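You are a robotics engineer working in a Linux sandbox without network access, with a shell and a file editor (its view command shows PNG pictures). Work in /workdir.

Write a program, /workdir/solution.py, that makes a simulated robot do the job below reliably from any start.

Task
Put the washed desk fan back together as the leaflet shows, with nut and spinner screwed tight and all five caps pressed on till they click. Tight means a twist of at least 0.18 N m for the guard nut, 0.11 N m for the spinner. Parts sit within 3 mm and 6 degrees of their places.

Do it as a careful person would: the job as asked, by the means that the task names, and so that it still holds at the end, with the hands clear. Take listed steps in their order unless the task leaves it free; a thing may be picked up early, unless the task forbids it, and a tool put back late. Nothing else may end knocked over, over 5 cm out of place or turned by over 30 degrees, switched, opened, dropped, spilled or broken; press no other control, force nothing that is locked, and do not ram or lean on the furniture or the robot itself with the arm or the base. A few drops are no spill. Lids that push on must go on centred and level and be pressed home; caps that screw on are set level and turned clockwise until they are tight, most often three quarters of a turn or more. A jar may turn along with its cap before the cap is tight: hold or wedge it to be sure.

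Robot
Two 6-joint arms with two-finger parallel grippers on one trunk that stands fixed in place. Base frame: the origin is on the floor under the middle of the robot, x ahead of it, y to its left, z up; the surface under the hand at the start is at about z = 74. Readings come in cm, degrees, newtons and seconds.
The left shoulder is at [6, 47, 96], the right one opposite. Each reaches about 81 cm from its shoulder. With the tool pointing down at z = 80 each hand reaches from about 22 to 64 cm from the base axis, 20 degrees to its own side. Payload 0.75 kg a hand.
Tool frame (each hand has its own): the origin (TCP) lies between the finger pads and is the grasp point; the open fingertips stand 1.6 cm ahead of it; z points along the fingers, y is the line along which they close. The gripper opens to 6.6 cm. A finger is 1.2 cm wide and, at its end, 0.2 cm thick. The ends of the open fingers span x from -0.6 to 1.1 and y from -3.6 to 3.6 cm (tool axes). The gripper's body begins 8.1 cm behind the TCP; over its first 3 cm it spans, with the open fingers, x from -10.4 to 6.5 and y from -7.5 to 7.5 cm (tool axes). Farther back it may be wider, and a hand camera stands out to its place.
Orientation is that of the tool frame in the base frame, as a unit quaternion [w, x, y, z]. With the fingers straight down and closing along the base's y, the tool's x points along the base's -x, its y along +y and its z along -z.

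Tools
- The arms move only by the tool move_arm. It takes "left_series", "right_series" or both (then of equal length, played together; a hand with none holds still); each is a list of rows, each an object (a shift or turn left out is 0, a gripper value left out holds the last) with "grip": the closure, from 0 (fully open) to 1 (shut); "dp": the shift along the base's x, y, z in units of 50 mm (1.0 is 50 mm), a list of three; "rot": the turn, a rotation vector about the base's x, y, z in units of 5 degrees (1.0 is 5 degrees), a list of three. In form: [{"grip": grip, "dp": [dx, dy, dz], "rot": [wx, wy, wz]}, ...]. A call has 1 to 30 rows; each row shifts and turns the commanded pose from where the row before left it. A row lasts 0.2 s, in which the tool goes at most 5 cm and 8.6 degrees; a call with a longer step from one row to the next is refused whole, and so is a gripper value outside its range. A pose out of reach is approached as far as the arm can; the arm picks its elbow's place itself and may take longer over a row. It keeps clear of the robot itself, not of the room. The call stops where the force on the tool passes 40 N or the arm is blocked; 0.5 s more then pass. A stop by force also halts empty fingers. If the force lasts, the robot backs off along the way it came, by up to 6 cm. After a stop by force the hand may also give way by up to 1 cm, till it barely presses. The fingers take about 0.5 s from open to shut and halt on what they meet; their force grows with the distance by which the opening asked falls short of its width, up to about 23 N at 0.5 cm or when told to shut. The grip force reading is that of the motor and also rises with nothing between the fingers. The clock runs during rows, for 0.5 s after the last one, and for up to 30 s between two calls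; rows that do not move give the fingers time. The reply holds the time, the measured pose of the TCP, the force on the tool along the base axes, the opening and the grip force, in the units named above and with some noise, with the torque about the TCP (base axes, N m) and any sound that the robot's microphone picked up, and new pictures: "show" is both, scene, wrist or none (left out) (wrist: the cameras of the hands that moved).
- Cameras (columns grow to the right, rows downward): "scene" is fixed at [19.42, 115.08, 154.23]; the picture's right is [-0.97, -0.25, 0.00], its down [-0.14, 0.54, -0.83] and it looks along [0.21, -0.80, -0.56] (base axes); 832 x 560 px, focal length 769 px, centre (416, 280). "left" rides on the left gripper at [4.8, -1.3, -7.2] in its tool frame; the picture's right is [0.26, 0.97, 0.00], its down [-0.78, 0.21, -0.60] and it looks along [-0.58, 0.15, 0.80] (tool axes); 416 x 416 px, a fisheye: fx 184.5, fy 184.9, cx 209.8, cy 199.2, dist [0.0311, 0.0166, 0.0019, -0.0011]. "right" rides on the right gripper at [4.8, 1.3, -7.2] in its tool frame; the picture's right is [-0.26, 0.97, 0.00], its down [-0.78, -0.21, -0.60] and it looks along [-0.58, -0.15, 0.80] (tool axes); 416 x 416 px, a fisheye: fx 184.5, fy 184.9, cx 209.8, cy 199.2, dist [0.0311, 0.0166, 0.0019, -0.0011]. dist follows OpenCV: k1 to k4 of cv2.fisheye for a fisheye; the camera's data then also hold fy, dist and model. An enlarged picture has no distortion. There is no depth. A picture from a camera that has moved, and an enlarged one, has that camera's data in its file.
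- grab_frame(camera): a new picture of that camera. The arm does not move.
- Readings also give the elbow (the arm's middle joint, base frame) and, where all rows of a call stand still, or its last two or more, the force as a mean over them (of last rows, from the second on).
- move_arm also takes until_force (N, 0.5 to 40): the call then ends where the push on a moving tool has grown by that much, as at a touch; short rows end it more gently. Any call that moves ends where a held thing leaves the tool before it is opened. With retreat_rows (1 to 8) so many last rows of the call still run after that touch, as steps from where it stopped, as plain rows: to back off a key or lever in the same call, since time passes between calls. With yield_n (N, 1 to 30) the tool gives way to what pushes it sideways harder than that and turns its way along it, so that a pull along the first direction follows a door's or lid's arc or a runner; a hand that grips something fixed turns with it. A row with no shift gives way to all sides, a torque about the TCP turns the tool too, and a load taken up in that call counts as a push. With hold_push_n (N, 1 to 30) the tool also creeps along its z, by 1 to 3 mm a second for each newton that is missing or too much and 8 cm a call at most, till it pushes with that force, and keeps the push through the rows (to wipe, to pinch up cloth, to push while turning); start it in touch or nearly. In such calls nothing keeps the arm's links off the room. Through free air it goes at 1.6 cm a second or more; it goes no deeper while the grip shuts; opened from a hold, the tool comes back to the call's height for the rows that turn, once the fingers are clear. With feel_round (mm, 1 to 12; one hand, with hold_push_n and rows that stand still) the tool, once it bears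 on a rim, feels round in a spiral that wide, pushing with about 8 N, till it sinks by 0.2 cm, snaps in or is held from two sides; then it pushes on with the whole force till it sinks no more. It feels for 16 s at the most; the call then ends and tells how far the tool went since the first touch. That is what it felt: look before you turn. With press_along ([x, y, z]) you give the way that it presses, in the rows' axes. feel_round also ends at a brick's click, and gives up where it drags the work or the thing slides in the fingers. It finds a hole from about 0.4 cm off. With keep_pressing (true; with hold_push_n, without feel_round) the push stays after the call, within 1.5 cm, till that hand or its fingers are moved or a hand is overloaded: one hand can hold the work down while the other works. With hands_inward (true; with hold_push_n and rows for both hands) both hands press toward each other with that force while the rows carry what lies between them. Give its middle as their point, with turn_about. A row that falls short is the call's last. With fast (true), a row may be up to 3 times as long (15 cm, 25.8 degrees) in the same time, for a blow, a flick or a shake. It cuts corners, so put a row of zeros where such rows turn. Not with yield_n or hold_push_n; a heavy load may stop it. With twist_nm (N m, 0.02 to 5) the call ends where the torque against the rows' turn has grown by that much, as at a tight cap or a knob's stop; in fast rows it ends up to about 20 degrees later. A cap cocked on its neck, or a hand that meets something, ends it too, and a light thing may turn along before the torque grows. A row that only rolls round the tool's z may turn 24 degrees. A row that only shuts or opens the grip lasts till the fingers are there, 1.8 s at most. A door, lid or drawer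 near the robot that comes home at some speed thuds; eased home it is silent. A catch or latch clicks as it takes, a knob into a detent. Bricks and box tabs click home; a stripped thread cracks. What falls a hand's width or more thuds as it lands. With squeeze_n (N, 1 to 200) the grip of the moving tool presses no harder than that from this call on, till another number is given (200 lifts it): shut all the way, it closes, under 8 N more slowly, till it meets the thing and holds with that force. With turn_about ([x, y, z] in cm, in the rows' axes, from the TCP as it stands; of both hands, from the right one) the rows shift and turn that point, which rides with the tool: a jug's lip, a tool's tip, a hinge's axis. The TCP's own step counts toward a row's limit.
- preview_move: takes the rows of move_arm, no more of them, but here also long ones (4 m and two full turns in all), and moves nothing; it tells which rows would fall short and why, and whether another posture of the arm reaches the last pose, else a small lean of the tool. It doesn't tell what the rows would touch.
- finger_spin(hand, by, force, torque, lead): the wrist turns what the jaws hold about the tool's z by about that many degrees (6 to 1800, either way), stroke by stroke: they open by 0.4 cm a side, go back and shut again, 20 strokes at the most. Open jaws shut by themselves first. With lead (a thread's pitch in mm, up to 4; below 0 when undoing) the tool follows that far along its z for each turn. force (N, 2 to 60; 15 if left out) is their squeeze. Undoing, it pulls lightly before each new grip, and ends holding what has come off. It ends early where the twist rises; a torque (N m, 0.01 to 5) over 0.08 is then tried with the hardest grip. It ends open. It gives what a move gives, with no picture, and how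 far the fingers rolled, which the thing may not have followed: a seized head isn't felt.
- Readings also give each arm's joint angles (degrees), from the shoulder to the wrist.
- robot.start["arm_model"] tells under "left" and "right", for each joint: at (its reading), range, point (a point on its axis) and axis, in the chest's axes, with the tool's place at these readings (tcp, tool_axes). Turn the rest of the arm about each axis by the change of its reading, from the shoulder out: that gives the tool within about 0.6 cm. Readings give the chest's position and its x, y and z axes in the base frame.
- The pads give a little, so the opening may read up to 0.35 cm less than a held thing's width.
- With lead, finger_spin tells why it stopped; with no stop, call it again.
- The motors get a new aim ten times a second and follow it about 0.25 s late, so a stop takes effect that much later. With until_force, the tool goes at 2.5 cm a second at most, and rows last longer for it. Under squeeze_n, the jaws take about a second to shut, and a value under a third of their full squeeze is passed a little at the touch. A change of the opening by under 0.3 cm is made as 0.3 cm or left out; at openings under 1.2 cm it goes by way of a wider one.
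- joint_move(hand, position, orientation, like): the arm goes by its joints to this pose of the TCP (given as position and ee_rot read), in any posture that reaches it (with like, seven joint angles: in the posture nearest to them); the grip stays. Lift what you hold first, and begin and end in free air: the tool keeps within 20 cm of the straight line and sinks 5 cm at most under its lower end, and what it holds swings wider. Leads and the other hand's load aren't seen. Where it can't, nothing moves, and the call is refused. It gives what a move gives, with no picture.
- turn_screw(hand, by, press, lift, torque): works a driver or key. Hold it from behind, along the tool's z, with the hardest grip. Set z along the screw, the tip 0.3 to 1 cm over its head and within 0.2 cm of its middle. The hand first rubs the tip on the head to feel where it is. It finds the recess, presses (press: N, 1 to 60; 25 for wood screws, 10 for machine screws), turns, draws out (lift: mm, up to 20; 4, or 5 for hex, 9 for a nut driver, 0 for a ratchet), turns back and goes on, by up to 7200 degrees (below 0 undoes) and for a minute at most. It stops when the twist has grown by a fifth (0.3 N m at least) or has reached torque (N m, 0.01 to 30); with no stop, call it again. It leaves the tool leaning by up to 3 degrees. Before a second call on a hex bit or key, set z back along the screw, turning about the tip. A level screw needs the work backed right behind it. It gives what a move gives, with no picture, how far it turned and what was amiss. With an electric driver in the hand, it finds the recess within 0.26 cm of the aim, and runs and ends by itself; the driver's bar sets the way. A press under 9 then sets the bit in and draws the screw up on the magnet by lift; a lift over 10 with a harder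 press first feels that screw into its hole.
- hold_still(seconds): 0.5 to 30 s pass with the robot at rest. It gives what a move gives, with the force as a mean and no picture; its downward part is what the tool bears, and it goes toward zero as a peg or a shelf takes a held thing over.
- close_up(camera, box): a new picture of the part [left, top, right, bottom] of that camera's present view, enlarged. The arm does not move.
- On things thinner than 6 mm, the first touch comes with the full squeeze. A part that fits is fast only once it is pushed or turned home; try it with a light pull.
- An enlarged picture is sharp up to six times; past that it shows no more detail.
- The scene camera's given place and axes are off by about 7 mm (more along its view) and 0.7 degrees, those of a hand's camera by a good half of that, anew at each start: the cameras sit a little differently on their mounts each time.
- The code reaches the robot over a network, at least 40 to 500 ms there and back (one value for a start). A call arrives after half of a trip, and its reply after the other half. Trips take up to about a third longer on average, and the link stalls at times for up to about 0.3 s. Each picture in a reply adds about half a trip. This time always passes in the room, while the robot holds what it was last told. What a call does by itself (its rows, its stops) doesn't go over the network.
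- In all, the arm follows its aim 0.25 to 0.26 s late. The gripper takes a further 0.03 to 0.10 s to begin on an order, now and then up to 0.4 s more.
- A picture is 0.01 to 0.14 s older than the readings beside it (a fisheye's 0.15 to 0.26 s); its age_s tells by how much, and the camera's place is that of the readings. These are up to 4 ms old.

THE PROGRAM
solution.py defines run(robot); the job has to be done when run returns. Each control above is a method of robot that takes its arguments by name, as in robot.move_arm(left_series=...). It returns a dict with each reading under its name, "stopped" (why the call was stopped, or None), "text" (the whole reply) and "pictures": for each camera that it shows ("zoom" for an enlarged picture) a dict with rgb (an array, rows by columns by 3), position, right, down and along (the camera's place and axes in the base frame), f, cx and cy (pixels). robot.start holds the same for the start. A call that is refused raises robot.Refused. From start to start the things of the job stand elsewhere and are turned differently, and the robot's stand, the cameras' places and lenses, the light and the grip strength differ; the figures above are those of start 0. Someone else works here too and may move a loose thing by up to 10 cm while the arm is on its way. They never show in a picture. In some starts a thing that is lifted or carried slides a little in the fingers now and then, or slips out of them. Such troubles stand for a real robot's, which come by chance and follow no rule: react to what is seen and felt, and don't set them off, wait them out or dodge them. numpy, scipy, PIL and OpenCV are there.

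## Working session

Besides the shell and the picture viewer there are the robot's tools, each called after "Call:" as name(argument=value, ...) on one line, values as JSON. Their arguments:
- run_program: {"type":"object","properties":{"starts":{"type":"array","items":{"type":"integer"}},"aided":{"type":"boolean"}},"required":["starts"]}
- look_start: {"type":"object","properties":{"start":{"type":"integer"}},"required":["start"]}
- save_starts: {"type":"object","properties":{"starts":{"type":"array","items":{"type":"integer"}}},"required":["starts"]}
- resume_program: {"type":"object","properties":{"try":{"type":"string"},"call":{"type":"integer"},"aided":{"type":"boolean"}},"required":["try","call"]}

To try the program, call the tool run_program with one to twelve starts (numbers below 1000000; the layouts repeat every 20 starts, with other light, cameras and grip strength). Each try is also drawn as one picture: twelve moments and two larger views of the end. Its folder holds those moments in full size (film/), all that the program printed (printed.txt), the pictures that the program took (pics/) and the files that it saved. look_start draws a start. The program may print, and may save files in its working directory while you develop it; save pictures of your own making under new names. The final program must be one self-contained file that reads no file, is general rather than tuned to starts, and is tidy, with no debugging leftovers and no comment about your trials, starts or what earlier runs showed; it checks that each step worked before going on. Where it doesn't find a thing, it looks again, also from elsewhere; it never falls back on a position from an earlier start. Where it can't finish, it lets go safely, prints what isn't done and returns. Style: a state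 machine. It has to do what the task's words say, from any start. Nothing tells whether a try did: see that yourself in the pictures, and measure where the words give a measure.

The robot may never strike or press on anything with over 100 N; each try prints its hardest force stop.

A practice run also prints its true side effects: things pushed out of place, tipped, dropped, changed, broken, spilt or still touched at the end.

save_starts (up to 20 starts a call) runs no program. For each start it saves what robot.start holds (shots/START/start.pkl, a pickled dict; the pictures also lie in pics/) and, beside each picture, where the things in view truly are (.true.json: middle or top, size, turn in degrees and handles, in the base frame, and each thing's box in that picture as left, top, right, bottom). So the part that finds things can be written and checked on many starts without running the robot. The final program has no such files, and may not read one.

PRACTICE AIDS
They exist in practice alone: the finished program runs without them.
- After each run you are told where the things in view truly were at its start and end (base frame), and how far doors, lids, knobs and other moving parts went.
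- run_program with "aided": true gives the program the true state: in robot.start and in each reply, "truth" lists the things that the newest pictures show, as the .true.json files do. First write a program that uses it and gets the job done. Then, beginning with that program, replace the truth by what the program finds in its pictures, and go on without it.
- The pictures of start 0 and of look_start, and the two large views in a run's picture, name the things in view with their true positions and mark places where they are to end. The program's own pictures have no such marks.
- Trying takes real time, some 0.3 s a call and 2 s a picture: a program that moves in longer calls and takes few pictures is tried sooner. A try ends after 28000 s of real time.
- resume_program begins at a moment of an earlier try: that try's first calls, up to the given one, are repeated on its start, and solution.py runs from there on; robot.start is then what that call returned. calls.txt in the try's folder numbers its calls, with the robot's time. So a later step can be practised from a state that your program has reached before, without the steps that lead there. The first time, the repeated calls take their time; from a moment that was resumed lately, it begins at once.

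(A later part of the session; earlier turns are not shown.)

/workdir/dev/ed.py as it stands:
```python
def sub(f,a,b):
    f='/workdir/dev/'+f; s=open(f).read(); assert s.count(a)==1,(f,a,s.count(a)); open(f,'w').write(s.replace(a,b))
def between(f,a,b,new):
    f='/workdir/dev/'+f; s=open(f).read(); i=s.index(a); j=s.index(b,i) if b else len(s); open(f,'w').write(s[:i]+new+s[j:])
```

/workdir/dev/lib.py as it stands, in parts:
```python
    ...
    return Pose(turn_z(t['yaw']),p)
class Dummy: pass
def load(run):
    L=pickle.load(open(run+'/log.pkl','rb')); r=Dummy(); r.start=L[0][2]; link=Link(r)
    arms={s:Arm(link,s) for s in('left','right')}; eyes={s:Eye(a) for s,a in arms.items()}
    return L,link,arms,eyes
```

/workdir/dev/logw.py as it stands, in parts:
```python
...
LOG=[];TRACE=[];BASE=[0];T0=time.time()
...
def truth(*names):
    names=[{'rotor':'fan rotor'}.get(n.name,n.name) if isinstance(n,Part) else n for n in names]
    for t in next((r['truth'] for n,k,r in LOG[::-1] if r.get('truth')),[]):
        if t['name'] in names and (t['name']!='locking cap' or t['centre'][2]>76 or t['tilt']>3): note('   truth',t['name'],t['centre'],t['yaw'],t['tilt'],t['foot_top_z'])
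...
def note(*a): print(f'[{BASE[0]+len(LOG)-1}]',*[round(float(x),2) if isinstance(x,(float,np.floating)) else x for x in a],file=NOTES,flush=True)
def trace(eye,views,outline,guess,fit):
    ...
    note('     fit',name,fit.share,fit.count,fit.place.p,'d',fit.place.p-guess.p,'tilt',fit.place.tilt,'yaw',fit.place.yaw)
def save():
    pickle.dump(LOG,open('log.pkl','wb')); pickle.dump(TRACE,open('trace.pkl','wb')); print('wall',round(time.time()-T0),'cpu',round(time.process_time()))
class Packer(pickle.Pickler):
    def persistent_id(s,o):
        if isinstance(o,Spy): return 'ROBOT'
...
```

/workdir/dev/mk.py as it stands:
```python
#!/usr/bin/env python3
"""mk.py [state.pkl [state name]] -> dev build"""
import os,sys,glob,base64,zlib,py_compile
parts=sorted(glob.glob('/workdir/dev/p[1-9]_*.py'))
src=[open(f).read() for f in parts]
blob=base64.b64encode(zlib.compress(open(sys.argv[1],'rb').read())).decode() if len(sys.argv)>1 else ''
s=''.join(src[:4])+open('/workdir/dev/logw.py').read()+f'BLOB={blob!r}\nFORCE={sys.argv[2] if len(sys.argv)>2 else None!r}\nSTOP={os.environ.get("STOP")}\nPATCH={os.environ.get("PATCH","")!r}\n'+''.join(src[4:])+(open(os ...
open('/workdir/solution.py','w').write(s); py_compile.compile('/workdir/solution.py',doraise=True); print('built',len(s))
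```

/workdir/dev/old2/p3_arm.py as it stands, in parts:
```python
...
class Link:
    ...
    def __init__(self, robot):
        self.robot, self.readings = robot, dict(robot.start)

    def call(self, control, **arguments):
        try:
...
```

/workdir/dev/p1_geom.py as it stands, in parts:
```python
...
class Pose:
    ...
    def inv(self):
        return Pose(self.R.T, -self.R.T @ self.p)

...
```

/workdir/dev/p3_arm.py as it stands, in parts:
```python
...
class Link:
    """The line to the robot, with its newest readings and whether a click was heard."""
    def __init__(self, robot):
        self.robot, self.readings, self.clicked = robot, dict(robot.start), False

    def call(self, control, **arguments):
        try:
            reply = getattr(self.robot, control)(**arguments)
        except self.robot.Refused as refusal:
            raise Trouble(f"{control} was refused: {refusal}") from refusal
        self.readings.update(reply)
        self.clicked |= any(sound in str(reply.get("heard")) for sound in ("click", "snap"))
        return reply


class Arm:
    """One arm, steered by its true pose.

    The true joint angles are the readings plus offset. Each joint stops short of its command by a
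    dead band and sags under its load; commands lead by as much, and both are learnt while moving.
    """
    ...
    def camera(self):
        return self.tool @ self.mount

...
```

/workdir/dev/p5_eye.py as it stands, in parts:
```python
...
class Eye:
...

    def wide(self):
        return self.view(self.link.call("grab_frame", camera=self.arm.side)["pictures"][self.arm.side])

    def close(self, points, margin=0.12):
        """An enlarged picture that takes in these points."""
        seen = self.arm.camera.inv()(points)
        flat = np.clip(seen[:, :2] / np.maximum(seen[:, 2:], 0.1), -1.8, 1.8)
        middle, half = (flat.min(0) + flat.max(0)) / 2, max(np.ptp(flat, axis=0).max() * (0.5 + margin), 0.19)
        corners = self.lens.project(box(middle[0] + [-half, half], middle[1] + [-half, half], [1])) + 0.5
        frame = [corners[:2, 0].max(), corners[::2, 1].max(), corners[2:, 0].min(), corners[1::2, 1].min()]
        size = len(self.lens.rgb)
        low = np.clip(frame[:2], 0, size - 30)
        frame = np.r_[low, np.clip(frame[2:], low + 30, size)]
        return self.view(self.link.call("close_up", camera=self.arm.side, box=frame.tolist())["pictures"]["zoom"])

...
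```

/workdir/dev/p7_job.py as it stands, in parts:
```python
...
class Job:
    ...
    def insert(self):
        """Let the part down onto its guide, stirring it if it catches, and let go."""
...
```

```bash
cd /workdir/dev; cat > /tmp/e.py <<'E'
import sys; sys.path.insert(0,'/workdir/dev')
from ed import *
sub('p3_arm.py','''        self.robot, self.readings, self.clicked = robot, dict(robot.start), False
''','''        self.robot, self.readings = robot, dict(robot.start)
        self.clicked = self.swaying = False
''')
sub('p3_arm.py','''for sound in ("click", "snap"))
        return reply
''','''for sound in ("click", "snap"))
        self.swaying = control in ("move_arm", "joint_move")
        return reply

    def rest(self):
        """Let the arm come to rest, so that a picture and the readings agree."""
        if self.swaying:
            self.call("hold_still", seconds=0.5)
''')
sub('p5_eye.py','''    def wide(self):
''','''    def wide(self):
        self.link.rest()
''')
sub('p5_eye.py','''        seen = self.arm.camera.inv()(points)
        flat''','''        self.link.rest()
        seen = self.arm.camera.inv()(points)
        flat''')
sub('logw.py',"def save():\n","def save():\n    for n,k,r in LOG[1:]:\n        for p in r.get('pictures',{}).values(): p['rgb']=cv2.imencode('.jpg',np.ascontiguousarray(p['rgb']),[cv2.IMWRITE_JPEG_QUALITY,97,cv2.IMWRITE_JPEG_SAMPLING_FACTOR,cv2.IMWRITE_JPEG_SAMPLING_FACTOR_444])[1].tobytes()\n")
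sub('lib.py',"r=Dummy(); r.start=L[0][2]; link=Link(r)","r=Dummy(); r.start=L[0][2]; link=Link(r)\n    for n,k,x in L:\n        for p in x.get('pictures',{}).values():\n            if isinstance(p['rgb'],bytes): p['rgb']=cv2.imdecode(np.frombuffer(p['rgb'],np.uint8),1)")
sub('lib.py',"class Dummy: pass","class Dummy: pass\ndef note(*a):pass\ndef trace(*a):pass\ndef truth(*a):pass")
E
python3 /tmp/e.py; python3 -c "import cv2;print(cv2.__version__,cv2.IMWRITE_JPEG_SAMPLING_FACTOR_444)"; ./mk.py
```

```text
4.12.0 1118481
built 80756
```

Call:
run_program(starts=[34,42,39,27,56,51,33,26,57,20,21,23], aided=true)

```text
start 34: the program ran to its end; ended at 1500 s after 864 calls; force stops 0; side effects: none; picture: runs/023_start34/film.png
truly, at the start (base frame, cm): fan motor middle [47.9, 9.6, 82.0], turned -97.0 degrees; rear guard middle [57.0, 34.1, 76.9], turned -87.0 degrees; fan rotor middle [39.7, 39.1, 75.8], turned -87.0 degrees; front guard middle [55.2, -13.2, 76.7], turned -93.0 degrees; guard nut middle [42.3, 26.9, 75.1], turned -87.0 degrees; spinner middle [41.6, -5.9, 75.2], turned -93.0 degrees; centre cap middle [35.1, -6.5, 75.1], turned -93.0 degrees; locking cap middle [41.2, -13.9, 75.1], turned -93.0 degrees; locking cap middle [40.8, -19.9, 75.1], turned -93.0 degrees; locking cap middle [35.2, -13.5, 75.1], turned -93.0 degrees; locking cap middle [34.8, -19.5, 75.1], turned -93.0 degrees; guard tray middle [47.6, -14.8, 74.7], turned -93.0 degrees; rotor tray middle [49.4, 36.2, 74.7], turned -87.0 degrees
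truly, at the end (base frame, cm): fan motor middle [35.2, 8.6, 82.0], turned 139.0 degrees; rear guard middle [35.2, 8.6, 86.5], turned 140.0 degrees; fan rotor middle [34.6, 8.2, 87.5], turned -148.0 degrees; front guard middle [35.3, 8.6, 89.9], turned -32.0 degrees; guard nut middle [35.2, 8.6, 85.0], turned 124.0 degrees; spinner middle [35.2, 8.6, 89.7], turned -114.0 degrees; centre cap middle [35.1, -6.5, 75.1], turned -93.0 degrees; locking cap middle [41.2, -13.9, 75.1], turned -93.0 degrees; locking cap middle [35.2, -13.5, 75.1], turned -93.0 degrees; locking cap middle [25.5, 6.5, 88.7], turned -23.0 degrees; polish tin middle [40.0, -65.0, 75.6], turned -90.0 degrees; rotor tray middle [49.4, 36.2, 74.7], turned -87.0 degrees; steel wool box middle [49.0, -64.0, 76.0], turned -93.0 degrees; soap box middle [58.0, -64.0, 75.7], turned -86.0 degrees; orange cloth middle [71.3, -47.0, 76.6], its own corners [[78.7, -50.7, 74.3], [70.4, -42.2, 74.3], [61.6, -41.5, 74.3], [71.2, -59.4, 74.3]], 28% lying open; guard tray middle [47.6, -14.8, 74.7], turned -93.0 degrees
truly, parts that move: brown carton left bottom flap turns from 90 (shut) to 0 (open) degrees: 0 at the start, 0 to 0 on the way, 0 at the end; brown carton left wall turns from 90 (shut) to 0 (open) degrees: 2 at the start, 2 to 2 on the way, 2 at the end
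Trouble: the locking cap does not go on.
Trouble: the place of the locking cap is not to be seen.
Trouble: the place of the locking cap is not to be seen.
Trouble: the locking cap does not click.
Trouble: the locking cap does not click.
Trouble: the locking cap does not click.
Trouble: the locking cap does not click.
Not done: locking cap, locking cap, locking cap, locking cap, centre cap
wall 2323 cpu 152

start 42: the program ran to its end; ended at 1901 s after 1017 calls; force stops 0; side effects: none; picture: runs/023_start42/film.png
truly, at the start (base frame, cm): fan motor middle [54.9, -3.3, 82.0], turned -86.0 degrees; rear guard middle [59.4, 18.9, 76.9], turned -91.0 degrees; fan rotor middle [42.5, 25.0, 75.8], turned -91.0 degrees; front guard middle [62.4, -29.8, 76.7], turned -88.0 degrees; guard nut middle [44.3, 12.6, 75.1], turned -91.0 degrees; spinner middle [48.1, -23.8, 75.2], turned -88.0 degrees; centre cap middle [41.7, -25.1, 75.1], turned -88.0 degrees; locking cap middle [48.5, -31.8, 75.1], turned -88.0 degrees; locking cap middle [48.7, -37.8, 75.1], turned -88.0 degrees; locking cap middle [42.5, -32.1, 75.1], turned -88.0 degrees; locking cap middle [42.7, -38.1, 75.1], turned -88.0 degrees; rotor tray middle [51.9, 21.5, 74.7], turned -91.0 degrees; guard tray middle [55.0, -32.1, 74.7], turned -88.0 degrees
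truly, at the end (base frame, cm): fan motor middle [37.4, -3.2, 82.0], turned 140.0 degrees; rear guard middle [37.5, -3.2, 86.5], turned 50.0 degrees; fan rotor middle [36.9, -3.4, 87.5], turned -159.0 degrees; front guard middle [37.4, -3.3, 89.9], turned -40.0 degrees; guard nut middle [37.4, -3.2, 85.0], turned 76.0 degrees; spinner middle [37.4, -3.2, 89.7], turned -58.0 degrees; centre cap middle [37.4, -3.3, 92.1], turned -50.0 degrees; locking cap middle [36.6, 6.5, 88.8], turned 58.0 degrees; locking cap middle [27.7, -4.0, 88.8], turned -67.0 degrees; locking cap middle [38.3, -13.0, 88.8], turned -48.0 degrees; locking cap middle [47.2, -2.4, 88.8], turned 23.0 degrees; guard tray middle [55.0, -32.1, 74.7], turned -88.0 degrees; rotor tray middle [51.9, 21.5, 74.7], turned -91.0 degrees; polish tin middle [45.0, -80.0, 75.6], turned -90.0 degrees; steel wool box middle [54.0, -79.0, 76.0], turned -93.0 degrees
The fan is together.
wall 2673 cpu 121

start 39: the program ran to its end; ended at 1522 s after 782 calls; force stops 0; side effects: none; picture: runs/023_start39/film.png
truly, at the start (base frame, cm): fan motor middle [44.1, -4.7, 82.0], turned -84.0 degrees; rear guard middle [51.7, 16.8, 76.9], turned -90.0 degrees; fan rotor middle [34.6, 22.6, 75.8], turned -90.0 degrees; front guard middle [51.9, -28.2, 76.7], turned -91.0 degrees; guard nut middle [36.7, 10.3, 75.1], turned -90.0 degrees; spinner middle [38.0, -21.4, 75.2], turned -91.0 degrees; centre cap middle [31.5, -22.3, 75.1], turned -91.0 degrees; locking cap middle [37.9, -29.4, 75.1], turned -91.0 degrees; locking cap middle [37.7, -35.4, 75.1], turned -91.0 degrees; locking cap middle [31.9, -29.3, 75.1], turned -91.0 degrees; locking cap middle [31.7, -35.3, 75.1],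 turned -91.0 degrees; guard tray middle [44.3, -30.1, 74.7], turned -91.0 degrees; rotor tray middle [44.1, 19.3, 74.7], turned -90.0 degrees
truly, at the end (base frame, cm): fan motor middle [31.4, -3.0, 82.0], turned -128.0 degrees; rear guard middle [31.4, -3.0, 86.5], turned 142.0 degrees; fan rotor middle [30.8, -2.9, 87.5], turned 175.0 degrees; front guard middle [31.4, -3.0, 89.9], turned -30.0 degrees; guard nut middle [31.4, -3.0, 85.0], turned 167.0 degrees; spinner middle [31.4, -3.0, 89.7], turned -93.0 degrees; centre cap middle [31.5, -22.3, 75.1], turned -91.0 degrees; locking cap middle [37.9, -29.4, 75.1], turned -91.0 degrees; locking cap middle [37.8, -35.2, 75.1], turned -93.0 degrees; locking cap middle [31.9, -29.3, 75.1], turned -91.0 degrees; locking cap middle [31.7, -35.3, 75.1], turned -91.0 degrees; guard tray middle [44.4, -30.1, 74.7], turned -91.0 degrees; rotor tray middle [44.1, 19.3, 74.7], turned -90.0 degrees; orange cloth middle [66.3, -62.0, 76.6], its own corners [[73.7, -65.7, 74.3], [65.4, -57.3, 74.3], [56.6, -56.5, 74.3], [66.2, -74.4, 74.3]], 28% lying open; steel wool box middle [44.0, -79.0, 76.0], turned -93.0 degrees; polish tin middle [35.0, -80.0, 75.6], turned -90.0 degrees
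Trouble: the place of the locking cap is not to be seen.
Trouble: the place of the locking cap is not to be seen.
Trouble: the place of the locking cap is not to be seen.
Trouble: the place of the locking cap is not to be seen.
Trouble: the place of the locking cap is not to be seen.
Trouble: the place of the locking cap is not to be seen.
Trouble: the place of the locking cap is not to be seen.
Not done: locking cap, locking cap, locking cap, locking cap, centre cap
wall 2151 cpu 137

start 27: the program ran to its end; ended at 1527 s after 807 calls; force stops 0; side effects: none; picture: runs/023_start27/film.png
truly, at the start (base frame, cm): fan motor middle [47.3, 10.2, 82.0], turned -104.0 degrees; rear guard middle [57.1, 33.3, 76.9], turned -86.0 degrees; fan rotor middle [39.7, 38.0, 75.8], turned -86.0 degrees; front guard middle [55.3, -14.4, 76.7], turned -92.0 degrees; guard nut middle [42.5, 25.9, 75.1], turned -86.0 degrees; spinner middle [41.5, -7.4, 75.2], turned -92.0 degrees; centre cap middle [35.0, -8.3, 75.1], turned -92.0 degrees; locking cap middle [41.3, -15.4, 75.1], turned -92.0 degrees; locking cap middle [41.1, -21.4, 75.1], turned -92.0 degrees; locking cap middle [35.3, -15.3, 75.1], turned -92.0 degrees; locking cap middle [35.1, -21.3, 75.1], turned -92.0 degrees; guard tray middle [47.8, -16.1, 74.7], turned -92.0 degrees; rotor tray middle [49.4, 35.3, 74.7], turned -86.0 degrees
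truly, at the end (base frame, cm): fan motor middle [36.7, 9.7, 82.0], turned 60.0 degrees; rear guard middle [36.7, 9.8, 86.5], turned 60.0 degrees; fan rotor middle [36.2, 10.2, 87.5], turned 136.0 degrees; front guard middle [36.6, 9.8, 89.9], turned -120.0 degrees; guard nut middle [36.7, 9.7, 85.0], turned 52.0 degrees; spinner middle [36.7, 9.7, 89.7], turned -150.0 degrees; centre cap middle [35.0, -8.3, 75.1], turned -92.0 degrees; locking cap middle [39.2, 0.3, 88.8], turned -47.0 degrees; locking cap middle [46.2, 12.3, 88.8], turned 20.0 degrees; locking cap middle [35.3, -15.3, 75.1], turned -92.0 degrees; locking cap middle [35.1, -21.3, 75.1], turned -92.0 degrees; polish tin middle [40.0, -65.0, 75.6], turned -90.0 degrees; rotor tray middle [49.4, 35.3, 74.7], turned -86.0 degrees; steel wool box middle [49.0, -64.0, 76.0], turned -93.0 degrees; soap box middle [58.0, -64.0, 75.7], turned -86.0 degrees; orange cloth middle [71.3, -47.0, 76.6], its own corners [[78.7, -50.7, 74.3], [70.4, -42.3, 74.3], [61.6, -41.5, 74.3], [71.2, -59.4, 74.3]], 28% lying open
Trouble: the right arm stopped in row 8 (right hand): the held thing left the tool; the commanded pose is now the measured one.
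Trouble: the locking cap is not where it was.
Trouble: the locking cap is out of the right hand's reach.
Trouble: the locking cap is out of the right hand's reach.
Trouble: the locking cap is out of the right hand's reach.
Trouble: the locking cap is out of the right hand's reach.
Trouble: the locking cap is out of the right hand's reach.
Trouble: the locking cap is out of the right hand's reach.
Trouble: the locking cap is out of the right hand's reach.
Not done: locking cap, locking cap, centre cap
wall 2181 cpu 171

start 56: the program ran to its end; ended at 1446 s after 828 calls; force stops 0; side effects: none; picture: runs/023_start56/film.png
truly, at the start (base frame, cm): fan motor middle [52.5, 10.8, 82.0], turned -104.0 degrees; rear guard middle [62.5, 34.4, 76.9], turned -91.0 degrees; fan rotor middle [45.6, 40.5, 75.8], turned -91.0 degrees; front guard middle [59.6, -15.7, 76.7], turned -89.0 degrees; guard nut middle [47.4, 28.2, 75.1], turned -91.0 degrees; spinner middle [45.5, -9.5, 75.2], turned -89.0 degrees; centre cap middle [39.0, -10.6, 75.1], turned -89.0 degrees; locking cap middle [45.6, -17.5, 75.1], turned -89.0 degrees; locking cap middle [45.8, -23.5, 75.1], turned -89.0 degrees; locking cap middle [39.7, -17.6, 75.1], turned -89.0 degrees; locking cap middle [39.8, -23.6, 75.1], turned -89.0 degrees; guard tray middle [52.2, -17.8, 74.7], turned -89.0 degrees; rotor tray middle [55.1, 37.0, 74.7], turned -91.0 degrees
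truly, at the end (base frame, cm): fan motor middle [41.2, 9.5, 82.0], turned 108.0 degrees; rear guard middle [41.2, 9.5, 86.5], turned 17.0 degrees; fan rotor middle [40.6, 9.4, 87.5], turned -174.0 degrees; front guard middle [41.1, 9.6, 89.9], turned -73.0 degrees; guard nut middle [41.2, 9.5, 85.0], turned 84.0 degrees; spinner middle [41.2, 9.5, 89.7], turned -73.0 degrees; centre cap middle [39.0, -10.6, 75.1], turned -89.0 degrees; locking cap middle [49.8, 5.0, 88.8], turned 16.0 degrees; locking cap middle [36.6, 0.9, 88.8], turned -48.0 degrees; locking cap middle [39.7, -17.6, 75.1], turned -89.0 degrees; locking cap middle [39.8, -23.6, 75.1], turned -89.0 degrees; polish tin middle [45.0, -65.0, 75.6], turned -90.0 degrees; rotor tray middle [55.1, 37.0, 74.7], turned -91.0 degrees; steel wool box middle [54.0, -64.0, 76.0], turned -93.0 degrees; soap box middle [63.0, -64.0, 75.7], turned -86.0 degrees; guard tray middle [52.2, -17.8, 74.7], turned -89.0 degrees
truly, parts that move: brown carton left bottom flap turns from 90 (shut) to 0 (open) degrees: 0 at the start, 0 to 0 on the way, 0 at the end
Trouble: the right arm stopped in row 6 (right hand): the held thing left the tool; the commanded pose is now the measured one.
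Trouble: the locking cap is out of the right hand's reach.
Trouble: the locking cap is out of the right hand's reach.
Trouble: the locking cap is out of the right hand's reach.
Trouble: the locking cap is out of the right hand's reach.
Trouble: the locking cap is out of the right hand's reach.
Trouble: the locking cap is out of the right hand's reach.
Trouble: the locking cap is out of the right hand's reach.
Not done: locking cap, locking cap, centre cap
wall 2088 cpu 160

start 51: the program ran to its end; ended at 2116 s after 1084 calls; force stops 0; side effects: none; picture: runs/023_start51/film.png
truly, at the start (base frame, cm): fan motor middle [54.8, 0.1, 82.0], turned -90.0 degrees; rear guard middle [59.6, 24.9, 76.9], turned -91.0 degrees; fan rotor middle [42.7, 31.0, 75.8], turned -91.0 degrees; front guard middle [62.3, -25.9, 76.7], turned -93.0 degrees; guard nut middle [44.5, 18.6, 75.1], turned -91.0 degrees; spinner middle [48.7, -18.6, 75.2], turned -93.0 degrees; centre cap middle [42.2, -19.3, 75.1], turned -93.0 degrees; locking cap middle [48.3, -26.6, 75.1], turned -93.0 degrees; locking cap middle [47.9, -32.6, 75.1], turned -93.0 degrees; locking cap middle [42.3, -26.3, 75.1], turned -93.0 degrees; locking cap middle [41.9, -32.3, 75.1], turned -93.0 degrees; rotor tray middle [52.1, 27.5, 74.7], turned -91.0 degrees; guard tray middle [54.7, -27.5, 74.7], turned -93.0 degrees
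truly, at the end (base frame, cm): fan motor middle [38.6, -4.6, 82.0], turned 25.0 degrees; rear guard middle [38.6, -4.6, 86.5], turned 25.0 degrees; fan rotor middle [38.5, -4.0, 87.5], turned 111.0 degrees; front guard middle [38.5, -4.6, 89.9], turned -65.0 degrees; guard nut middle [38.6, -4.6, 85.0], turned -67.0 degrees; spinner middle [38.6, -4.6, 89.7], turned -154.0 degrees; centre cap middle [38.5, -4.6, 92.0], turned -138.0 degrees; locking cap middle [41.9, 4.6, 88.8], turned 26.0 degrees; locking cap middle [29.3, -1.3, 88.8], turned -49.0 degrees; locking cap middle [47.8, -8.0, 88.8], turned -65.0 degrees; locking cap middle [35.2, -13.9, 88.8], turned -67.0 degrees; rotor tray middle [52.1, 27.5, 74.7], turned -91.0 degrees; guard tray middle [54.7, -27.5, 74.7], turned -93.0 degrees; polish tin middle [45.0, -75.0, 75.6], turned -90.0 degrees; steel wool box middle [54.0, -74.0, 76.0], turned -93.0 degrees
Trouble: the guard nut is not on the fan.
Trouble: the guard nut is not to be found.
Trouble: the right arm stopped in row 10 (right hand): the held thing left the tool; the commanded pose is now the measured one.
The fan is together.
wall 2723 cpu 143

start 33: the program ran to its end; ended at 1914 s after 1027 calls; force stops 0; side effects: none; picture: runs/023_start33/film.png
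truly, at the start (base frame, cm): fan motor middle [54.0, 0.2, 82.0], turned -72.0 degrees; rear guard middle [61.2, 23.3, 76.9], turned -93.0 degrees; fan rotor middle [44.5, 29.9, 75.8], turned -93.0 degrees; front guard middle [62.3, -22.9, 76.7], turned -90.0 degrees; guard nut middle [45.9, 17.5, 75.1], turned -93.0 degrees; spinner middle [48.2, -16.5, 75.2], turned -90.0 degrees; centre cap middle [41.7, -17.6, 75.1], turned -90.0 degrees; locking cap middle [48.3, -24.5, 75.1], turned -90.0 degrees; locking cap middle [48.3, -30.5, 75.1], turned -90.0 degrees; locking cap middle [42.3, -24.6, 75.1], turned -90.0 degrees; locking cap middle [42.3, -30.6, 75.1], turned -90.0 degrees; guard tray middle [54.8, -25.0, 74.7], turned -90.0 degrees; rotor tray middle [53.9, 26.1, 74.7], turned -93.0 degrees
truly, at the end (base frame, cm): fan motor middle [38.9, -3.6, 82.0], turned 101.0 degrees; rear guard middle [38.8, -3.6, 86.5], turned 12.0 degrees; fan rotor middle [38.8, -3.0, 87.5], turned 100.0 degrees; front guard middle [38.8, -3.7, 89.9], turned -78.0 degrees; guard nut middle [38.9, -3.6, 85.0], turned -35.0 degrees; spinner middle [38.9, -3.6, 89.7], turned -150.0 degrees; centre cap middle [38.8, -3.7, 92.0], turned -151.0 degrees; locking cap middle [44.2, 4.6, 88.8], turned 10.0 degrees; locking cap middle [30.7, 1.8, 88.8], turned -50.0 degrees; locking cap middle [47.0, -9.0, 88.8], turned -77.0 degrees; locking cap middle [33.4, -11.8, 88.8], turned -62.0 degrees; rotor tray middle [53.9, 26.1, 74.7], turned -93.0 degrees; guard tray middle [54.8, -25.0, 74.7], turned -90.0 degrees; polish tin middle [45.0, -75.0, 75.6], turned -90.0 degrees
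The fan is together.
wall 2600 cpu 127

start 26: the program ran to its end; ended at 1667 s after 889 calls; force stops 0; side effects: none; picture: runs/023_start26/film.png
truly, at the start (base frame, cm): fan motor middle [44.9, -3.5, 82.0], turned -89.0 degrees; rear guard middle [49.5, 18.7, 76.9], turned -89.0 degrees; fan rotor middle [32.4, 24.2, 75.8], turned -89.0 degrees; front guard middle [49.4, -27.0, 76.7], turned -89.0 degrees; guard nut middle [34.6, 11.9, 75.1], turned -89.0 degrees; spinner middle [35.3, -20.6, 75.2], turned -89.0 degrees; centre cap middle [28.8, -21.7, 75.1], turned -89.0 degrees; locking cap middle [35.4, -28.6, 75.1], turned -89.0 degrees; locking cap middle [35.5, -34.6, 75.1], turned -89.0 degrees; locking cap middle [29.4, -28.6, 75.1], turned -89.0 degrees; locking cap middle [29.5, -34.6, 75.1], turned -89.0 degrees; rotor tray middle [42.0, 21.0, 74.7], turned -89.0 degrees; guard tray middle [41.9, -29.0, 74.7], turned -89.0 degrees
truly, at the end (base frame, cm): fan motor middle [33.4, -4.2, 82.0], turned 30.0 degrees; rear guard middle [33.4, -4.2, 86.5], turned 123.0 degrees; fan rotor middle [32.7, -4.3, 87.5], turned 179.0 degrees; front guard middle [33.4, -4.1, 89.9], turned -57.0 degrees; guard nut middle [33.4, -4.2, 85.0], turned 52.0 degrees; spinner middle [33.4, -4.2, 89.7], turned 168.0 degrees; centre cap middle [33.4, -4.1, 92.0], turned -50.0 degrees; locking cap middle [31.3, -13.7, 88.9], turned -69.0 degrees; locking cap middle [35.5, 5.4, 88.8], turned 39.0 degrees; locking cap middle [42.9, -6.3, 88.8], turned -37.0 degrees; locking cap middle [23.8, -2.1, 88.8], turned -18.0 degrees; guard tray middle [41.9, -29.0, 74.7], turned -89.0 degrees; rotor tray middle [42.0, 21.0, 74.7], turned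 -89.0 degrees; orange cloth middle [66.3, -62.0, 76.6], its own corners [[73.7, -65.7, 74.3], [65.4, -57.3, 74.3], [56.6, -56.5, 74.3], [66.2, -74.4, 74.3]], 28% lying open; steel wool box middle [44.0, -79.0, 76.0], turned -93.0 degrees; polish tin middle [35.0, -80.0, 75.6], turned -90.0 degrees
The fan is together.
wall 2285 cpu 133

start 57: the program ran to its end; ended at 1544 s after 854 calls; force stops 0; side effects: none; picture: runs/023_start57/film.png
truly, at the start (base frame, cm): fan motor middle [44.7, -10.0, 82.0], turned -112.0 degrees; rear guard middle [50.8, 14.7, 76.9], turned -90.0 degrees; fan rotor middle [33.8, 20.4, 75.8], turned -90.0 degrees; front guard middle [50.7, -34.3, 76.7], turned -94.0 degrees; guard nut middle [35.9, 8.1, 75.1], turned -90.0 degrees; spinner middle [37.2, -26.9, 75.2], turned -94.0 degrees; centre cap middle [30.7, -27.5, 75.1], turned -94.0 degrees; locking cap middle [36.7, -34.9, 75.1], turned -94.0 degrees; locking cap middle [36.3, -40.9, 75.1], turned -94.0 degrees; locking cap middle [30.7, -34.5, 75.1], turned -94.0 degrees; locking cap middle [30.3, -40.5, 75.1], turned -94.0 degrees; guard tray middle [43.1, -35.8, 74.7], turned -94.0 degrees; rotor tray middle [43.3, 17.2, 74.7], turned -90.0 degrees
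truly, at the end (base frame, cm): fan motor middle [30.8, -9.0, 82.0], turned 159.0 degrees; rear guard middle [30.8, -9.0, 86.5], turned 160.0 degrees; fan rotor middle [30.2, -8.7, 87.5], turned 156.0 degrees; front guard middle [30.8, -8.9, 89.9], turned -28.0 degrees; guard nut middle [30.8, -9.0, 85.0], turned -168.0 degrees; spinner middle [30.8, -9.0, 89.7], turned -71.0 degrees; centre cap middle [30.7, -27.5, 75.1], turned -94.0 degrees; locking cap middle [36.5, -35.4, 75.1], turned -93.0 degrees; locking cap middle [36.3, -40.9, 75.1], turned -94.0 degrees; locking cap middle [30.7, -34.5, 75.1], turned -94.0 degrees; locking cap middle [30.3, -40.5, 75.1], turned -94.0 degrees; guard tray middle [43.1, -35.8, 74.7], turned -94.0 degrees; rotor tray middle [43.3, 17.2, 74.7], turned -90.0 degrees; orange cloth middle [66.3, -67.0, 76.6], its own corners [[73.7, -70.7, 74.3], [65.4, -62.3, 74.3], [56.6, -61.5, 74.3], [66.2, -79.4, 74.3]], 28% lying open
Trouble: the locking cap does not go on.
Trouble: the locking cap does not go on.
Trouble: the place of the locking cap is not to be seen.
Trouble: the locking cap does not go on.
Trouble: the locking cap does not go on.
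Trouble: the locking cap does not go on.
Trouble: the locking cap does not go on.
Not done: locking cap, locking cap, locking cap, locking cap, centre cap
wall 2329 cpu 133

start 20: the program ran to its end; ended at 503 s after 284 calls; force stops 0; side effects: none; picture: runs/023_start20/film.png
truly, at the start (base frame, cm): fan motor middle [48.1, 12.4, 82.0], turned -92.0 degrees; rear guard middle [57.5, 32.5, 76.9], turned -90.0 degrees; fan rotor middle [40.5, 38.3, 75.8], turned -90.0 degrees; front guard middle [55.7, -14.2, 76.7], turned -82.0 degrees; guard nut middle [42.5, 26.0, 75.1], turned -90.0 degrees; spinner middle [41.0, -9.6, 75.2], turned -82.0 degrees; centre cap middle [34.7, -11.5, 75.1], turned -82.0 degrees; locking cap middle [42.0, -17.5, 75.1], turned -82.0 degrees; locking cap middle [42.8, -23.5, 75.1], turned -82.0 degrees; locking cap middle [36.1, -18.3, 75.1], turned -82.0 degrees; locking cap middle [36.9, -24.3, 75.1], turned -82.0 degrees; rotor tray middle [50.0, 35.0, 74.7], turned -90.0 degrees; guard tray middle [48.5, -17.2, 74.7], turned -82.0 degrees
truly, at the end (base frame, cm): fan motor middle [36.1, 11.6, 82.0], turned -115.0 degrees; rear guard middle [56.2, 32.8, 76.9], turned -103.0 degrees; fan rotor middle [40.5, 38.3, 75.8], turned -90.0 degrees; front guard middle [55.7, -14.2, 76.7], turned -82.0 degrees; guard nut middle [42.5, 26.0, 75.1], turned -90.0 degrees; spinner middle [41.0, -9.6, 75.2], turned -82.0 degrees; centre cap middle [34.7, -11.5, 75.1], turned -82.0 degrees; locking cap middle [42.0, -17.5, 75.1], turned -82.0 degrees; locking cap middle [42.8, -23.5, 75.1], turned -82.0 degrees; locking cap middle [36.1, -18.3, 75.1], turned -82.0 degrees; locking cap middle [36.9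, -24.3, 75.1], turned -82.0 degrees; rotor tray middle [50.0, 35.0, 74.7], turned -90.0 degrees; polish tin middle [40.0, -65.0, 75.6], turned -90.0 degrees; steel wool box middle [49.0, -64.0, 76.0], turned -93.0 degrees; soap box middle [58.0, -64.0, 75.7], turned -86.0 degrees; guard tray middle [48.5, -17.2, 74.7], turned -82.0 degrees
Trouble: the fan is not where it was.
Trouble: the fan is not where it was.
Trouble: the fan is not where it was.
Trouble: the fan is not where it was.
Trouble: the fan is not where it was.
Trouble: the fan is not where it was.
Trouble: the fan is not where it was.
Not done: rear guard, guard nut, rotor, spinner, front guard, locking cap, locking cap, locking cap, locking cap, centre cap
wall 818 cpu 96

start 21: the program ran to its end; ended at 1908 s after 1036 calls; force stops 0; side effects: none; picture: runs/023_start21/film.png
truly, at the start (base frame, cm): fan motor middle [48.7, 4.8, 82.0], turned -97.0 degrees; rear guard middle [55.2, 28.8, 76.9], turned -89.0 degrees; fan rotor middle [38.1, 34.2, 75.8], turned -89.0 degrees; front guard middle [57.3, -19.8, 76.7], turned -92.0 degrees; guard nut middle [40.3, 21.9, 75.1], turned -89.0 degrees; spinner middle [43.6, -12.7, 75.2], turned -92.0 degrees; centre cap middle [37.1, -13.5, 75.1], turned -92.0 degrees; locking cap middle [43.3, -20.7, 75.1], turned -92.0 degrees; locking cap middle [43.0, -26.7, 75.1], turned -92.0 degrees; locking cap middle [37.3, -20.5, 75.1], turned -92.0 degrees; locking cap middle [37.0, -26.5, 75.1], turned -92.0 degrees; guard tray middle [49.7, -21.5, 74.7], turned -92.0 degrees; rotor tray middle [47.6, 31.1, 74.7], turned -89.0 degrees
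truly, at the end (base frame, cm): fan motor middle [36.5, 3.3, 82.0], turned 139.0 degrees; rear guard middle [36.5, 3.2, 86.5], turned 139.0 degrees; fan rotor middle [36.0, 3.0, 87.5], turned -155.0 degrees; front guard middle [36.4, 3.2, 89.9], turned -41.0 degrees; guard nut middle [36.5, 3.3, 85.0], turned 127.0 degrees; spinner middle [36.5, 3.3, 89.7], turned -106.0 degrees; centre cap middle [36.4, 3.2, 92.0], turned -171.0 degrees; locking cap middle [26.7, 2.5, 88.8], turned -74.0 degrees; locking cap middle [37.2, -6.5, 88.8], turned -54.0 degrees; locking cap middle [35.8, 13.0, 88.8], turned -158.0 degrees; locking cap middle [46.3, 4.0, 88.8], turned 7.0 degrees; rotor tray middle [47.6, 31.1, 74.7], turned -89.0 degrees; polish tin middle [40.0, -70.0, 75.6], turned -90.0 degrees; steel wool box middle [49.0, -69.0, 76.0], turned -93.0 degrees; guard tray middle [49.7, -21.5, 74.7], turned -92.0 degrees; soap box middle [58.0, -69.0, 75.7], turned -86.0 degrees
Trouble: the rear guard does not go on.
Trouble: the place of the rotor is not to be seen.
The fan is together.
wall 2644 cpu 136

start 23: the program ran to its end; ended at 1720 s after 991 calls; force stops 0; side effects: none; picture: runs/023_start23/film.png
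truly, at the start (base frame, cm): fan motor middle [48.4, 4.6, 82.0], turned -85.0 degrees; rear guard middle [55.9, 29.3, 76.9], turned -97.0 degrees; fan rotor middle [39.8, 37.2, 75.8], turned -97.0 degrees; front guard middle [56.7, -20.5, 76.7], turned -92.0 degrees; guard nut middle [40.2, 24.7, 75.1], turned -97.0 degrees; spinner middle [42.9, -13.6, 75.2], turned -92.0 degrees; centre cap middle [36.4, -14.4, 75.1], turned -92.0 degrees; locking cap middle [42.7, -21.6, 75.1], turned -92.0 degrees; locking cap middle [42.5, -27.6, 75.1], turned -92.0 degrees; locking cap middle [36.7, -21.4, 75.1], turned -92.0 degrees; locking cap middle [36.5, -27.4, 75.1], turned -92.0 degrees; guard tray middle [49.1, -22.3, 74.7], turned -92.0 degrees; rotor tray middle [48.8, 32.7, 74.7], turned -97.0 degrees
truly, at the end (base frame, cm): fan motor middle [36.7, 2.8, 82.0], turned 158.0 degrees; rear guard middle [36.6, 2.7, 86.5], turned 158.0 degrees; fan rotor middle [36.5, 2.2, 87.5], turned -103.0 degrees; front guard middle [36.7, 2.6, 89.9], turned -22.0 degrees; guard nut middle [36.7, 2.8, 85.0], turned 112.0 degrees; spinner middle [36.7, 2.8, 89.7], turned -107.0 degrees; centre cap middle [36.7, 2.6, 92.0], turned -133.0 degrees; locking cap middle [40.5, -6.3, 88.8], turned -60.0 degrees; locking cap middle [45.6, 6.6, 88.8], turned 39.0 degrees; locking cap middle [27.7, -1.2, 88.8], turned -61.0 degrees; locking cap middle [32.8, 11.7, 88.8], turned 49.0 degrees; rotor tray middle [48.8, 32.7, 74.7], turned -97.0 degrees; polish tin middle [40.0, -70.0, 75.6], turned -90.0 degrees; steel wool box middle [49.0, -69.0, 76.0], turned -93.0 degrees; guard tray middle [49.1, -22.3, 74.7], turned -92.0 degrees; soap box middle [58.0, -69.0, 75.7], turned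 -86.0 degrees
Trouble: the left arm stopped in row 10 (left hand): the held thing left the tool; the commanded pose is now the measured one.
Trouble: the left arm stopped in row 10 (left hand): the held thing left the tool; the commanded pose is now the measured one.
The fan is together.
wall 2426 cpu 141
```

```bash
cd /workdir; for s in 27 56 51 23 21; do echo == $s; python3 dev/brief.py runs/023_start$s | grep -B4 "Trouble" | grep -v "out of the" | cut -c1-260 | sed 's/; the commanded pose is now the measured one//' | head -$([ $s = 51 ] && echo 17 || echo 11); done
```

```text
== 27
519 settle [0.04 0.02 0.15 0.23] 0.37
520 settle [0. -0.02 0.04 -0.34] 0.43
521 grip front guard 3.06 33.2
522 ! move_arm stopped in row 8 (right hand): the held thing left the tool []
522 Trouble the right arm stopped in row 8 (right hand): the held thing left the tool
--
592 fit locking_cap 0.95 150 [40.33 -21.46 74.44] d [-0.01 -0.01 0.06] tilt 0.07 yaw -0.0 *
592 === state take 5 t 1186.9
592 plan locking cap lean 18.0 strain [1.37 2.18] stretch [37.58 52.8] [array([-25. 25. 56.]) array([-0. 57. -0.])]
596 fit locking_cap 0.02 145 [39.64 -20.92 73.94] d [-0. 0.21 -0.01] tilt 0.03 yaw 6.64 *
596 Trouble the locking cap is not where it was
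== 56
557 fit front_guard 0.69 1287 [59.68 -15.55 74.43] d [-0. -0. -0.] tilt 0.08 yaw 1.49 *
558 settle [0.01 -0.01 0. -0.18] 0.22
559 grip front guard 3.06 33.2
560 ! move_arm stopped in row 6 (right hand): the held thing left the tool []
560 Trouble the right arm stopped in row 6 (right hand): the held thing left the tool
--
734 === state find 7 t 1308.3
741 fit locking_cap 0.94 150 [39.87 -23.51 74.42] d [-0.01 -0.01 0.05] tilt 0.1 yaw -0.0 *
741 === state take 7 t 1317.6
741 plan locking cap lean 6.0 strain [0.02 inf] stretch [39.34 77.71] [array([0. 35. -0.]) array([-6. 87. 87.])]
--
== 51
354 g 4.99 32.9 | twist 0 -0.08 -0.08 0 | twist 1 -0.07 -0.04 0 | stroke 20 10.47 [-0.07 0.1 0.] | FAN [41.0 -4.7] -126.0 0 | T guard nut [41.0 -4.7 85.1] 77.0 0 [84.4 85.8]
361 g 4.99 32.9 | twist 0 -0.08 -0.08 0 | twist 1 0.02 -0.04 0 | stroke 21 10.38 [-0.06 0.1 0.02] | FAN [41.0 -4.7] -126.0 0 | T guard nut [41.0 -4.7 85.1] -12.0 0 [84.4 85.8]
368 g 4.96 32.9 | twist 0 0.0 -0.08 0 | twist 1 -0.02 -0.04 0 | stroke 22 10.38 [-0.14 0.08 0.02] | FAN [40.9 -4.7] -126.0 0 | T guard nut [40.9 -4.7 85.1] -102.0 0 [84.4 85.7]
375 g 4.96 33.7 | twist 0 -0.11 -0.08 0 | twist 1 -0.03 -0.03 0 | stroke 23 10.33 [-0.02 0.05 0.] | FAN [40.9 -4.7] -126.0 0 | T guard nut [40.9 -4.7 85.0] 168.0 0 [84.3 85.7]
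382 g 4.93 33.0 | twist 0 0.11 -0.08 0.01 | twist 1 0.3 -0.03 0.16 | stroke 24 10.32 [-0.71 0.5 -0.] | FAN [40.2 -4.4] 173.0 0 | T guard nut [40.2 -4.4 85.0] 82.0 0 [84.3 85.7] | Trouble the guard nut is not on the fan | FAN [40.2 -4.4] 173.0 0 | T guard nut [
--
398 fit outline 0.86 949 [40.07 -4.54 74.] d [0. 0. -0.] tilt 0.09 yaw -6.62 * | FAN [40.2 -4.4] 173.0 0
399 fit nut 0.57 198 [39.96 -4.58 84.36] d [-0. -0. 0.] tilt 0.17 yaw -27.27 *
399 === state find 1 t 834.5
425 fit nut 0.14 203 [47.16 -32.56 74.34] d [0.01 0.02 -0.02] tilt 0.09 yaw 0.0 *
451 Trouble the guard nut is not to be found
--
748 fit front_guard 0.78 1388 [62.04 -26.07 74.21] d [-0.01 0.08 -0.] tilt 0.16 yaw -3.13
749 settle [0.02 -0.02 0.08 -0.19] 0.12
750 grip front guard 3.07 32.9
751 ! move_arm stopped in row 10 (right hand): the held thing left the tool []
751 Trouble the right arm stopped in row 10 (right hand): the held thing left the tool
== 23
105 settle [0.09 -0.03 0.1 -0.12] 0.48
106 settle [0.05 0.02 0.1 -0.14] 0.42
107 grip rear guard 0.47 23.0
108 ! move_arm stopped in row 10 (left hand): the held thing left the tool []
108 Trouble the left arm stopped in row 10 (left hand): the held thing left the tool
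--
410 settle [0.03 -0.09 0.03 -0.3] 0.39
411 settle [0.06 0.01 0.03 -0.74] 0.26
412 grip rotor 3.46 23.0
413 ! move_arm stopped in row 10 (left hand): the held thing left the tool []
413 Trouble the left arm stopped in row 10 (left hand): the held thing left the tool
== 21
142 fit rear_guard 0.83 762 [36.88 1.9 84.15] d [0.02 -0.07 0.19] tilt 3.0 yaw 60.82 | FAN [36.6 2.1] -120.0 0 | T rear guard [36.7 2.1 86.7] -120.0 3 [83.6 89.7]
143 lower 0.22 [0.1 0.12 -0.13 0.35] [3.6 -2.5 1.3]
144 lower 0.0 [0.13 0.11 -0.1 0.62] [4.5 -5.4 0.2]
147 fit rear_guard 0.8 752 [36.89 1.91 84.34] d [-0.1 -0.13 0.45] tilt 5.88 yaw 61.1 | FAN [36.6 2.1] -120.0 0 | T rear guard [36.7 2.2 86.8] -120.0 6 [83.4 90.3]
147 Trouble the rear guard does not go on
--
441 === state carry 2 t 861.4
445 fit rotor 0.9 175 [45.28 9.31 92.16] d [0.01 -0.01 0.01] tilt 0.18 yaw -55.34
447 fit outline 0.78 330 [37.05 2.63 73.98] d [0.17 0.18 0.02] tilt 0.1 yaw 175.55
448 fit outline 0.79 15 [37.09 2.64 73.98] d [0.02 0.03 -0.] tilt 0.01 yaw 175.55
448 Trouble the place of the rotor is not to be seen
```

```bash
cd /workdir; for s in 27 56 51 23; do echo == $s; grep -A3 "Trouble.*left the tool" runs/023_start$s/notes.txt | grep truth | grep -v motor; grep "plan front" runs/023_start$s/notes.txt; done; echo; for s in 34 42 39 27 56 51 33 26 57 21 23; do echo -n "$s: "; python3 dev/brief.py runs/023_start$s | grep -E "^[0-9]+ (screw|align|check front|check rear)" | sed 's/| T.*//; s/check //' | cut -d' ' -f2- | tr '\n' ';' | cut -c1-420; echo; done
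```

```text
== 27
[523]    truth front guard [55.2, -14.2, 76.7] -94.0 0 [74.4, 79.1]
[512]    plan front guard lean 38.0 strain [3.94 3.73] stretch [47.36 53.3 ] [array([-49.,  26.,  73.]), array([  9.,  38., -14.])]
[539]    plan front guard lean 42.0 strain [5.59 1.87] stretch [50.99 51.72] [array([ 53.,  49., -98.]), array([-5., 30.,  7.])]
== 56
[561]    truth front guard [59.7, -15.8, 76.7] -91.0 0 [74.4, 79.1]
[552]    plan front guard lean 42.0 strain [4.7  7.66] stretch [49.58 54.89] [array([ 51.,  23., -69.]), array([ 21.,  39., -32.])]
[577]    plan front guard lean 38.0 strain [2.57 9.25] stretch [50.39 55.73] [array([ 36.,  24., -52.]), array([ 11.,  43., -17.])]
== 51
[752]    truth front guard [62.3, -25.9, 76.7] -92.0 0 [74.4, 79.1]
[743]    plan front guard lean 26.0 strain [0.67 0.47] stretch [50.97 46.94] [array([-3., 33.,  6.]), array([-5., 44., 12.])]
[769]    plan front guard lean 26.0 strain [0.67 0.48] stretch [50.97 46.97] [array([-3., 33.,  5.]), array([-6., 44., 12.])]
== 23
[109]    truth rear guard [55.1, 29.8, 76.9] -101.0 0 [74.4, 79.4]
[414]    truth fan rotor [39.8, 37.1, 75.8] -94.0 0 [74.4, 77.2]
[680]    plan front guard lean 26.0 strain [1.45 1.12] stretch [49.18 51.57] [array([-24.,  37.,  52.]), array([  7.,  50., -15.])]

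34: rear guard [-0.12 -0. -0.02] 0.21 | FAN [35.7 7.7] -117.0 0 ;screw left 49.32 6.0 85 6.79;align 64.08;screw left 48.82 6.0 85 6.8;align 24.11;screw left 48.82 6.0 85 6.8;align 3.25;screw left 48.71 6.0 85 6.69;front guard [-0.02 0.13 -0.] 0.35 | FAN [35.2 8.5] 140.0 0 ;

42: rear guard [0.01 0. 0.03] 0.15 | FAN [41.2 -3.6] -42.0 0 ;screw right 55.59 22.0 45 2.64;align 85.22;screw right 54.86 26.0 45 2.67;front guard [-0.07 -0.06 0.] 0.29 | FAN [37.4 -3.2] 140.0 0 ;

39: rear guard [-0.03 0.04 0.05] 0.21 | FAN [32.6 -3.7] -34.0 0 ;screw right 50.9 6.0 85 6.01;align 58.39;screw right 50.61 6.0 85 6.24;align 7.92;screw right 50.57 6.0 85 5.19;front guard [-0.06 -0.07 -0.04] 0.16 | FAN [31.4 -3.0] -128.0 0 ;

27: rear guard [-0.13 -0.01 0.03] 0.04 | FAN [36.5 9.1] -116.0 0 ;screw left 48.39 6.0 85 6.79;align 61.29;screw left 48.39 6.0 85 6.79;align 5.01;screw left 48.32 6.0 85 6.79;front guard [0.06 -0.03 0.01] 0.31 | FAN [36.7 9.7] 59.0 0 ;

56: rear guard [-0.05 -0.01 0.06] 0.09 | FAN [41.1 8.8] -122.0 0 ;screw left 51.7 6.0 85 5.18;align 75.89;screw left 51.59 6.0 85 5.32;align 0.02;screw left 51.37 18.0 65 4.53;front guard [0.02 0.04 -0.03] 0.11 | FAN [41.2 9.5] 108.0 0 ;

51: rear guard [-0.03 0.05 0.02] 0.33 | FAN [41.5 -3.9] -125.0 0 ;screw right 55.69 26.0 45 2.57;screw right 54.43 22.0 55 3.3;align 72.99;screw right 54.07 22.0 55 3.48;align 4.36;screw right 54.08 26.0 55 3.04;front guard [0. -0.01 0.02] 0.18 | FAN [38.6 -4.6] 25.0 0 ;

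33: rear guard [-0.06 0.01 0.01] 0.08 | FAN [41.9 -3.2] -38.0 0 ;screw right 56.61 26.0 45 2.19;align 13.23;screw right 55.55 22.0 45 2.66;align 2.98;screw right 55.38 26.0 45 2.45;front guard [-0.01 -0.04 -0.] 0.06 | FAN [38.9 -3.6] 101.0 0 ;

26: rear guard [-0.01 0.05 0.03] 0.14 | FAN [34.5 -3.8] -124.0 0 ;screw right 51.76 6.0 85 5.1;align 59.99;screw right 51.81 6.0 85 5.03;align 18.32;screw right 51.62 6.0 85 5.28;align 1.36;screw right 51.62 18.0 65 4.39;front guard [0.09 0.02 0.02] 0.26 | FAN [33.4 -4.2] 30.0 0 ;

57: rear guard [0.01 -0.02 -0.02] 0.31 | FAN [31.0 -8.6] -122.0 0 ;screw right 45.4 6.0 85 6.77;align 56.0;screw right 44.9 6.0 85 6.76;align 10.37;screw right 44.94 6.0 85 6.8;front guard [-0. 0.06 0.03] 0.22 | FAN [30.8 -9.0] 159.0 0 ;

21: rear guard [0.02 -0. 0.02] 0.06 | FAN [36.6 2.1] -120.0 0 ;screw left 54.59 22.0 55 3.2;align 54.61;screw left 54.57 22.0 55 3.21;align 34.11;screw left 54.36 22.0 55 3.34;align 24.33;screw left 54.27 22.0 55 3.39;screw left 54.23 26.0 55 2.98;front guard [-0.02 -0.1 0.02] 0.16 | FAN [36.6 3.2] 139.0 0 ;

23: rear guard [0.01 -0.04 -0.04] 0.15 | FAN [36.3 1.5] -121.0 0 ;screw left 54.81 22.0 55 3.07;align 73.86;screw left 54.55 22.0 55 3.24;align 24.99;screw left 54.44 22.0 55 3.31;align 6.42;screw left 54.39 26.0 55 2.9;front guard [-0.08 -0.05 -0.01] 0.19 | FAN [36.6 2.7] 159.0 0 ;
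```

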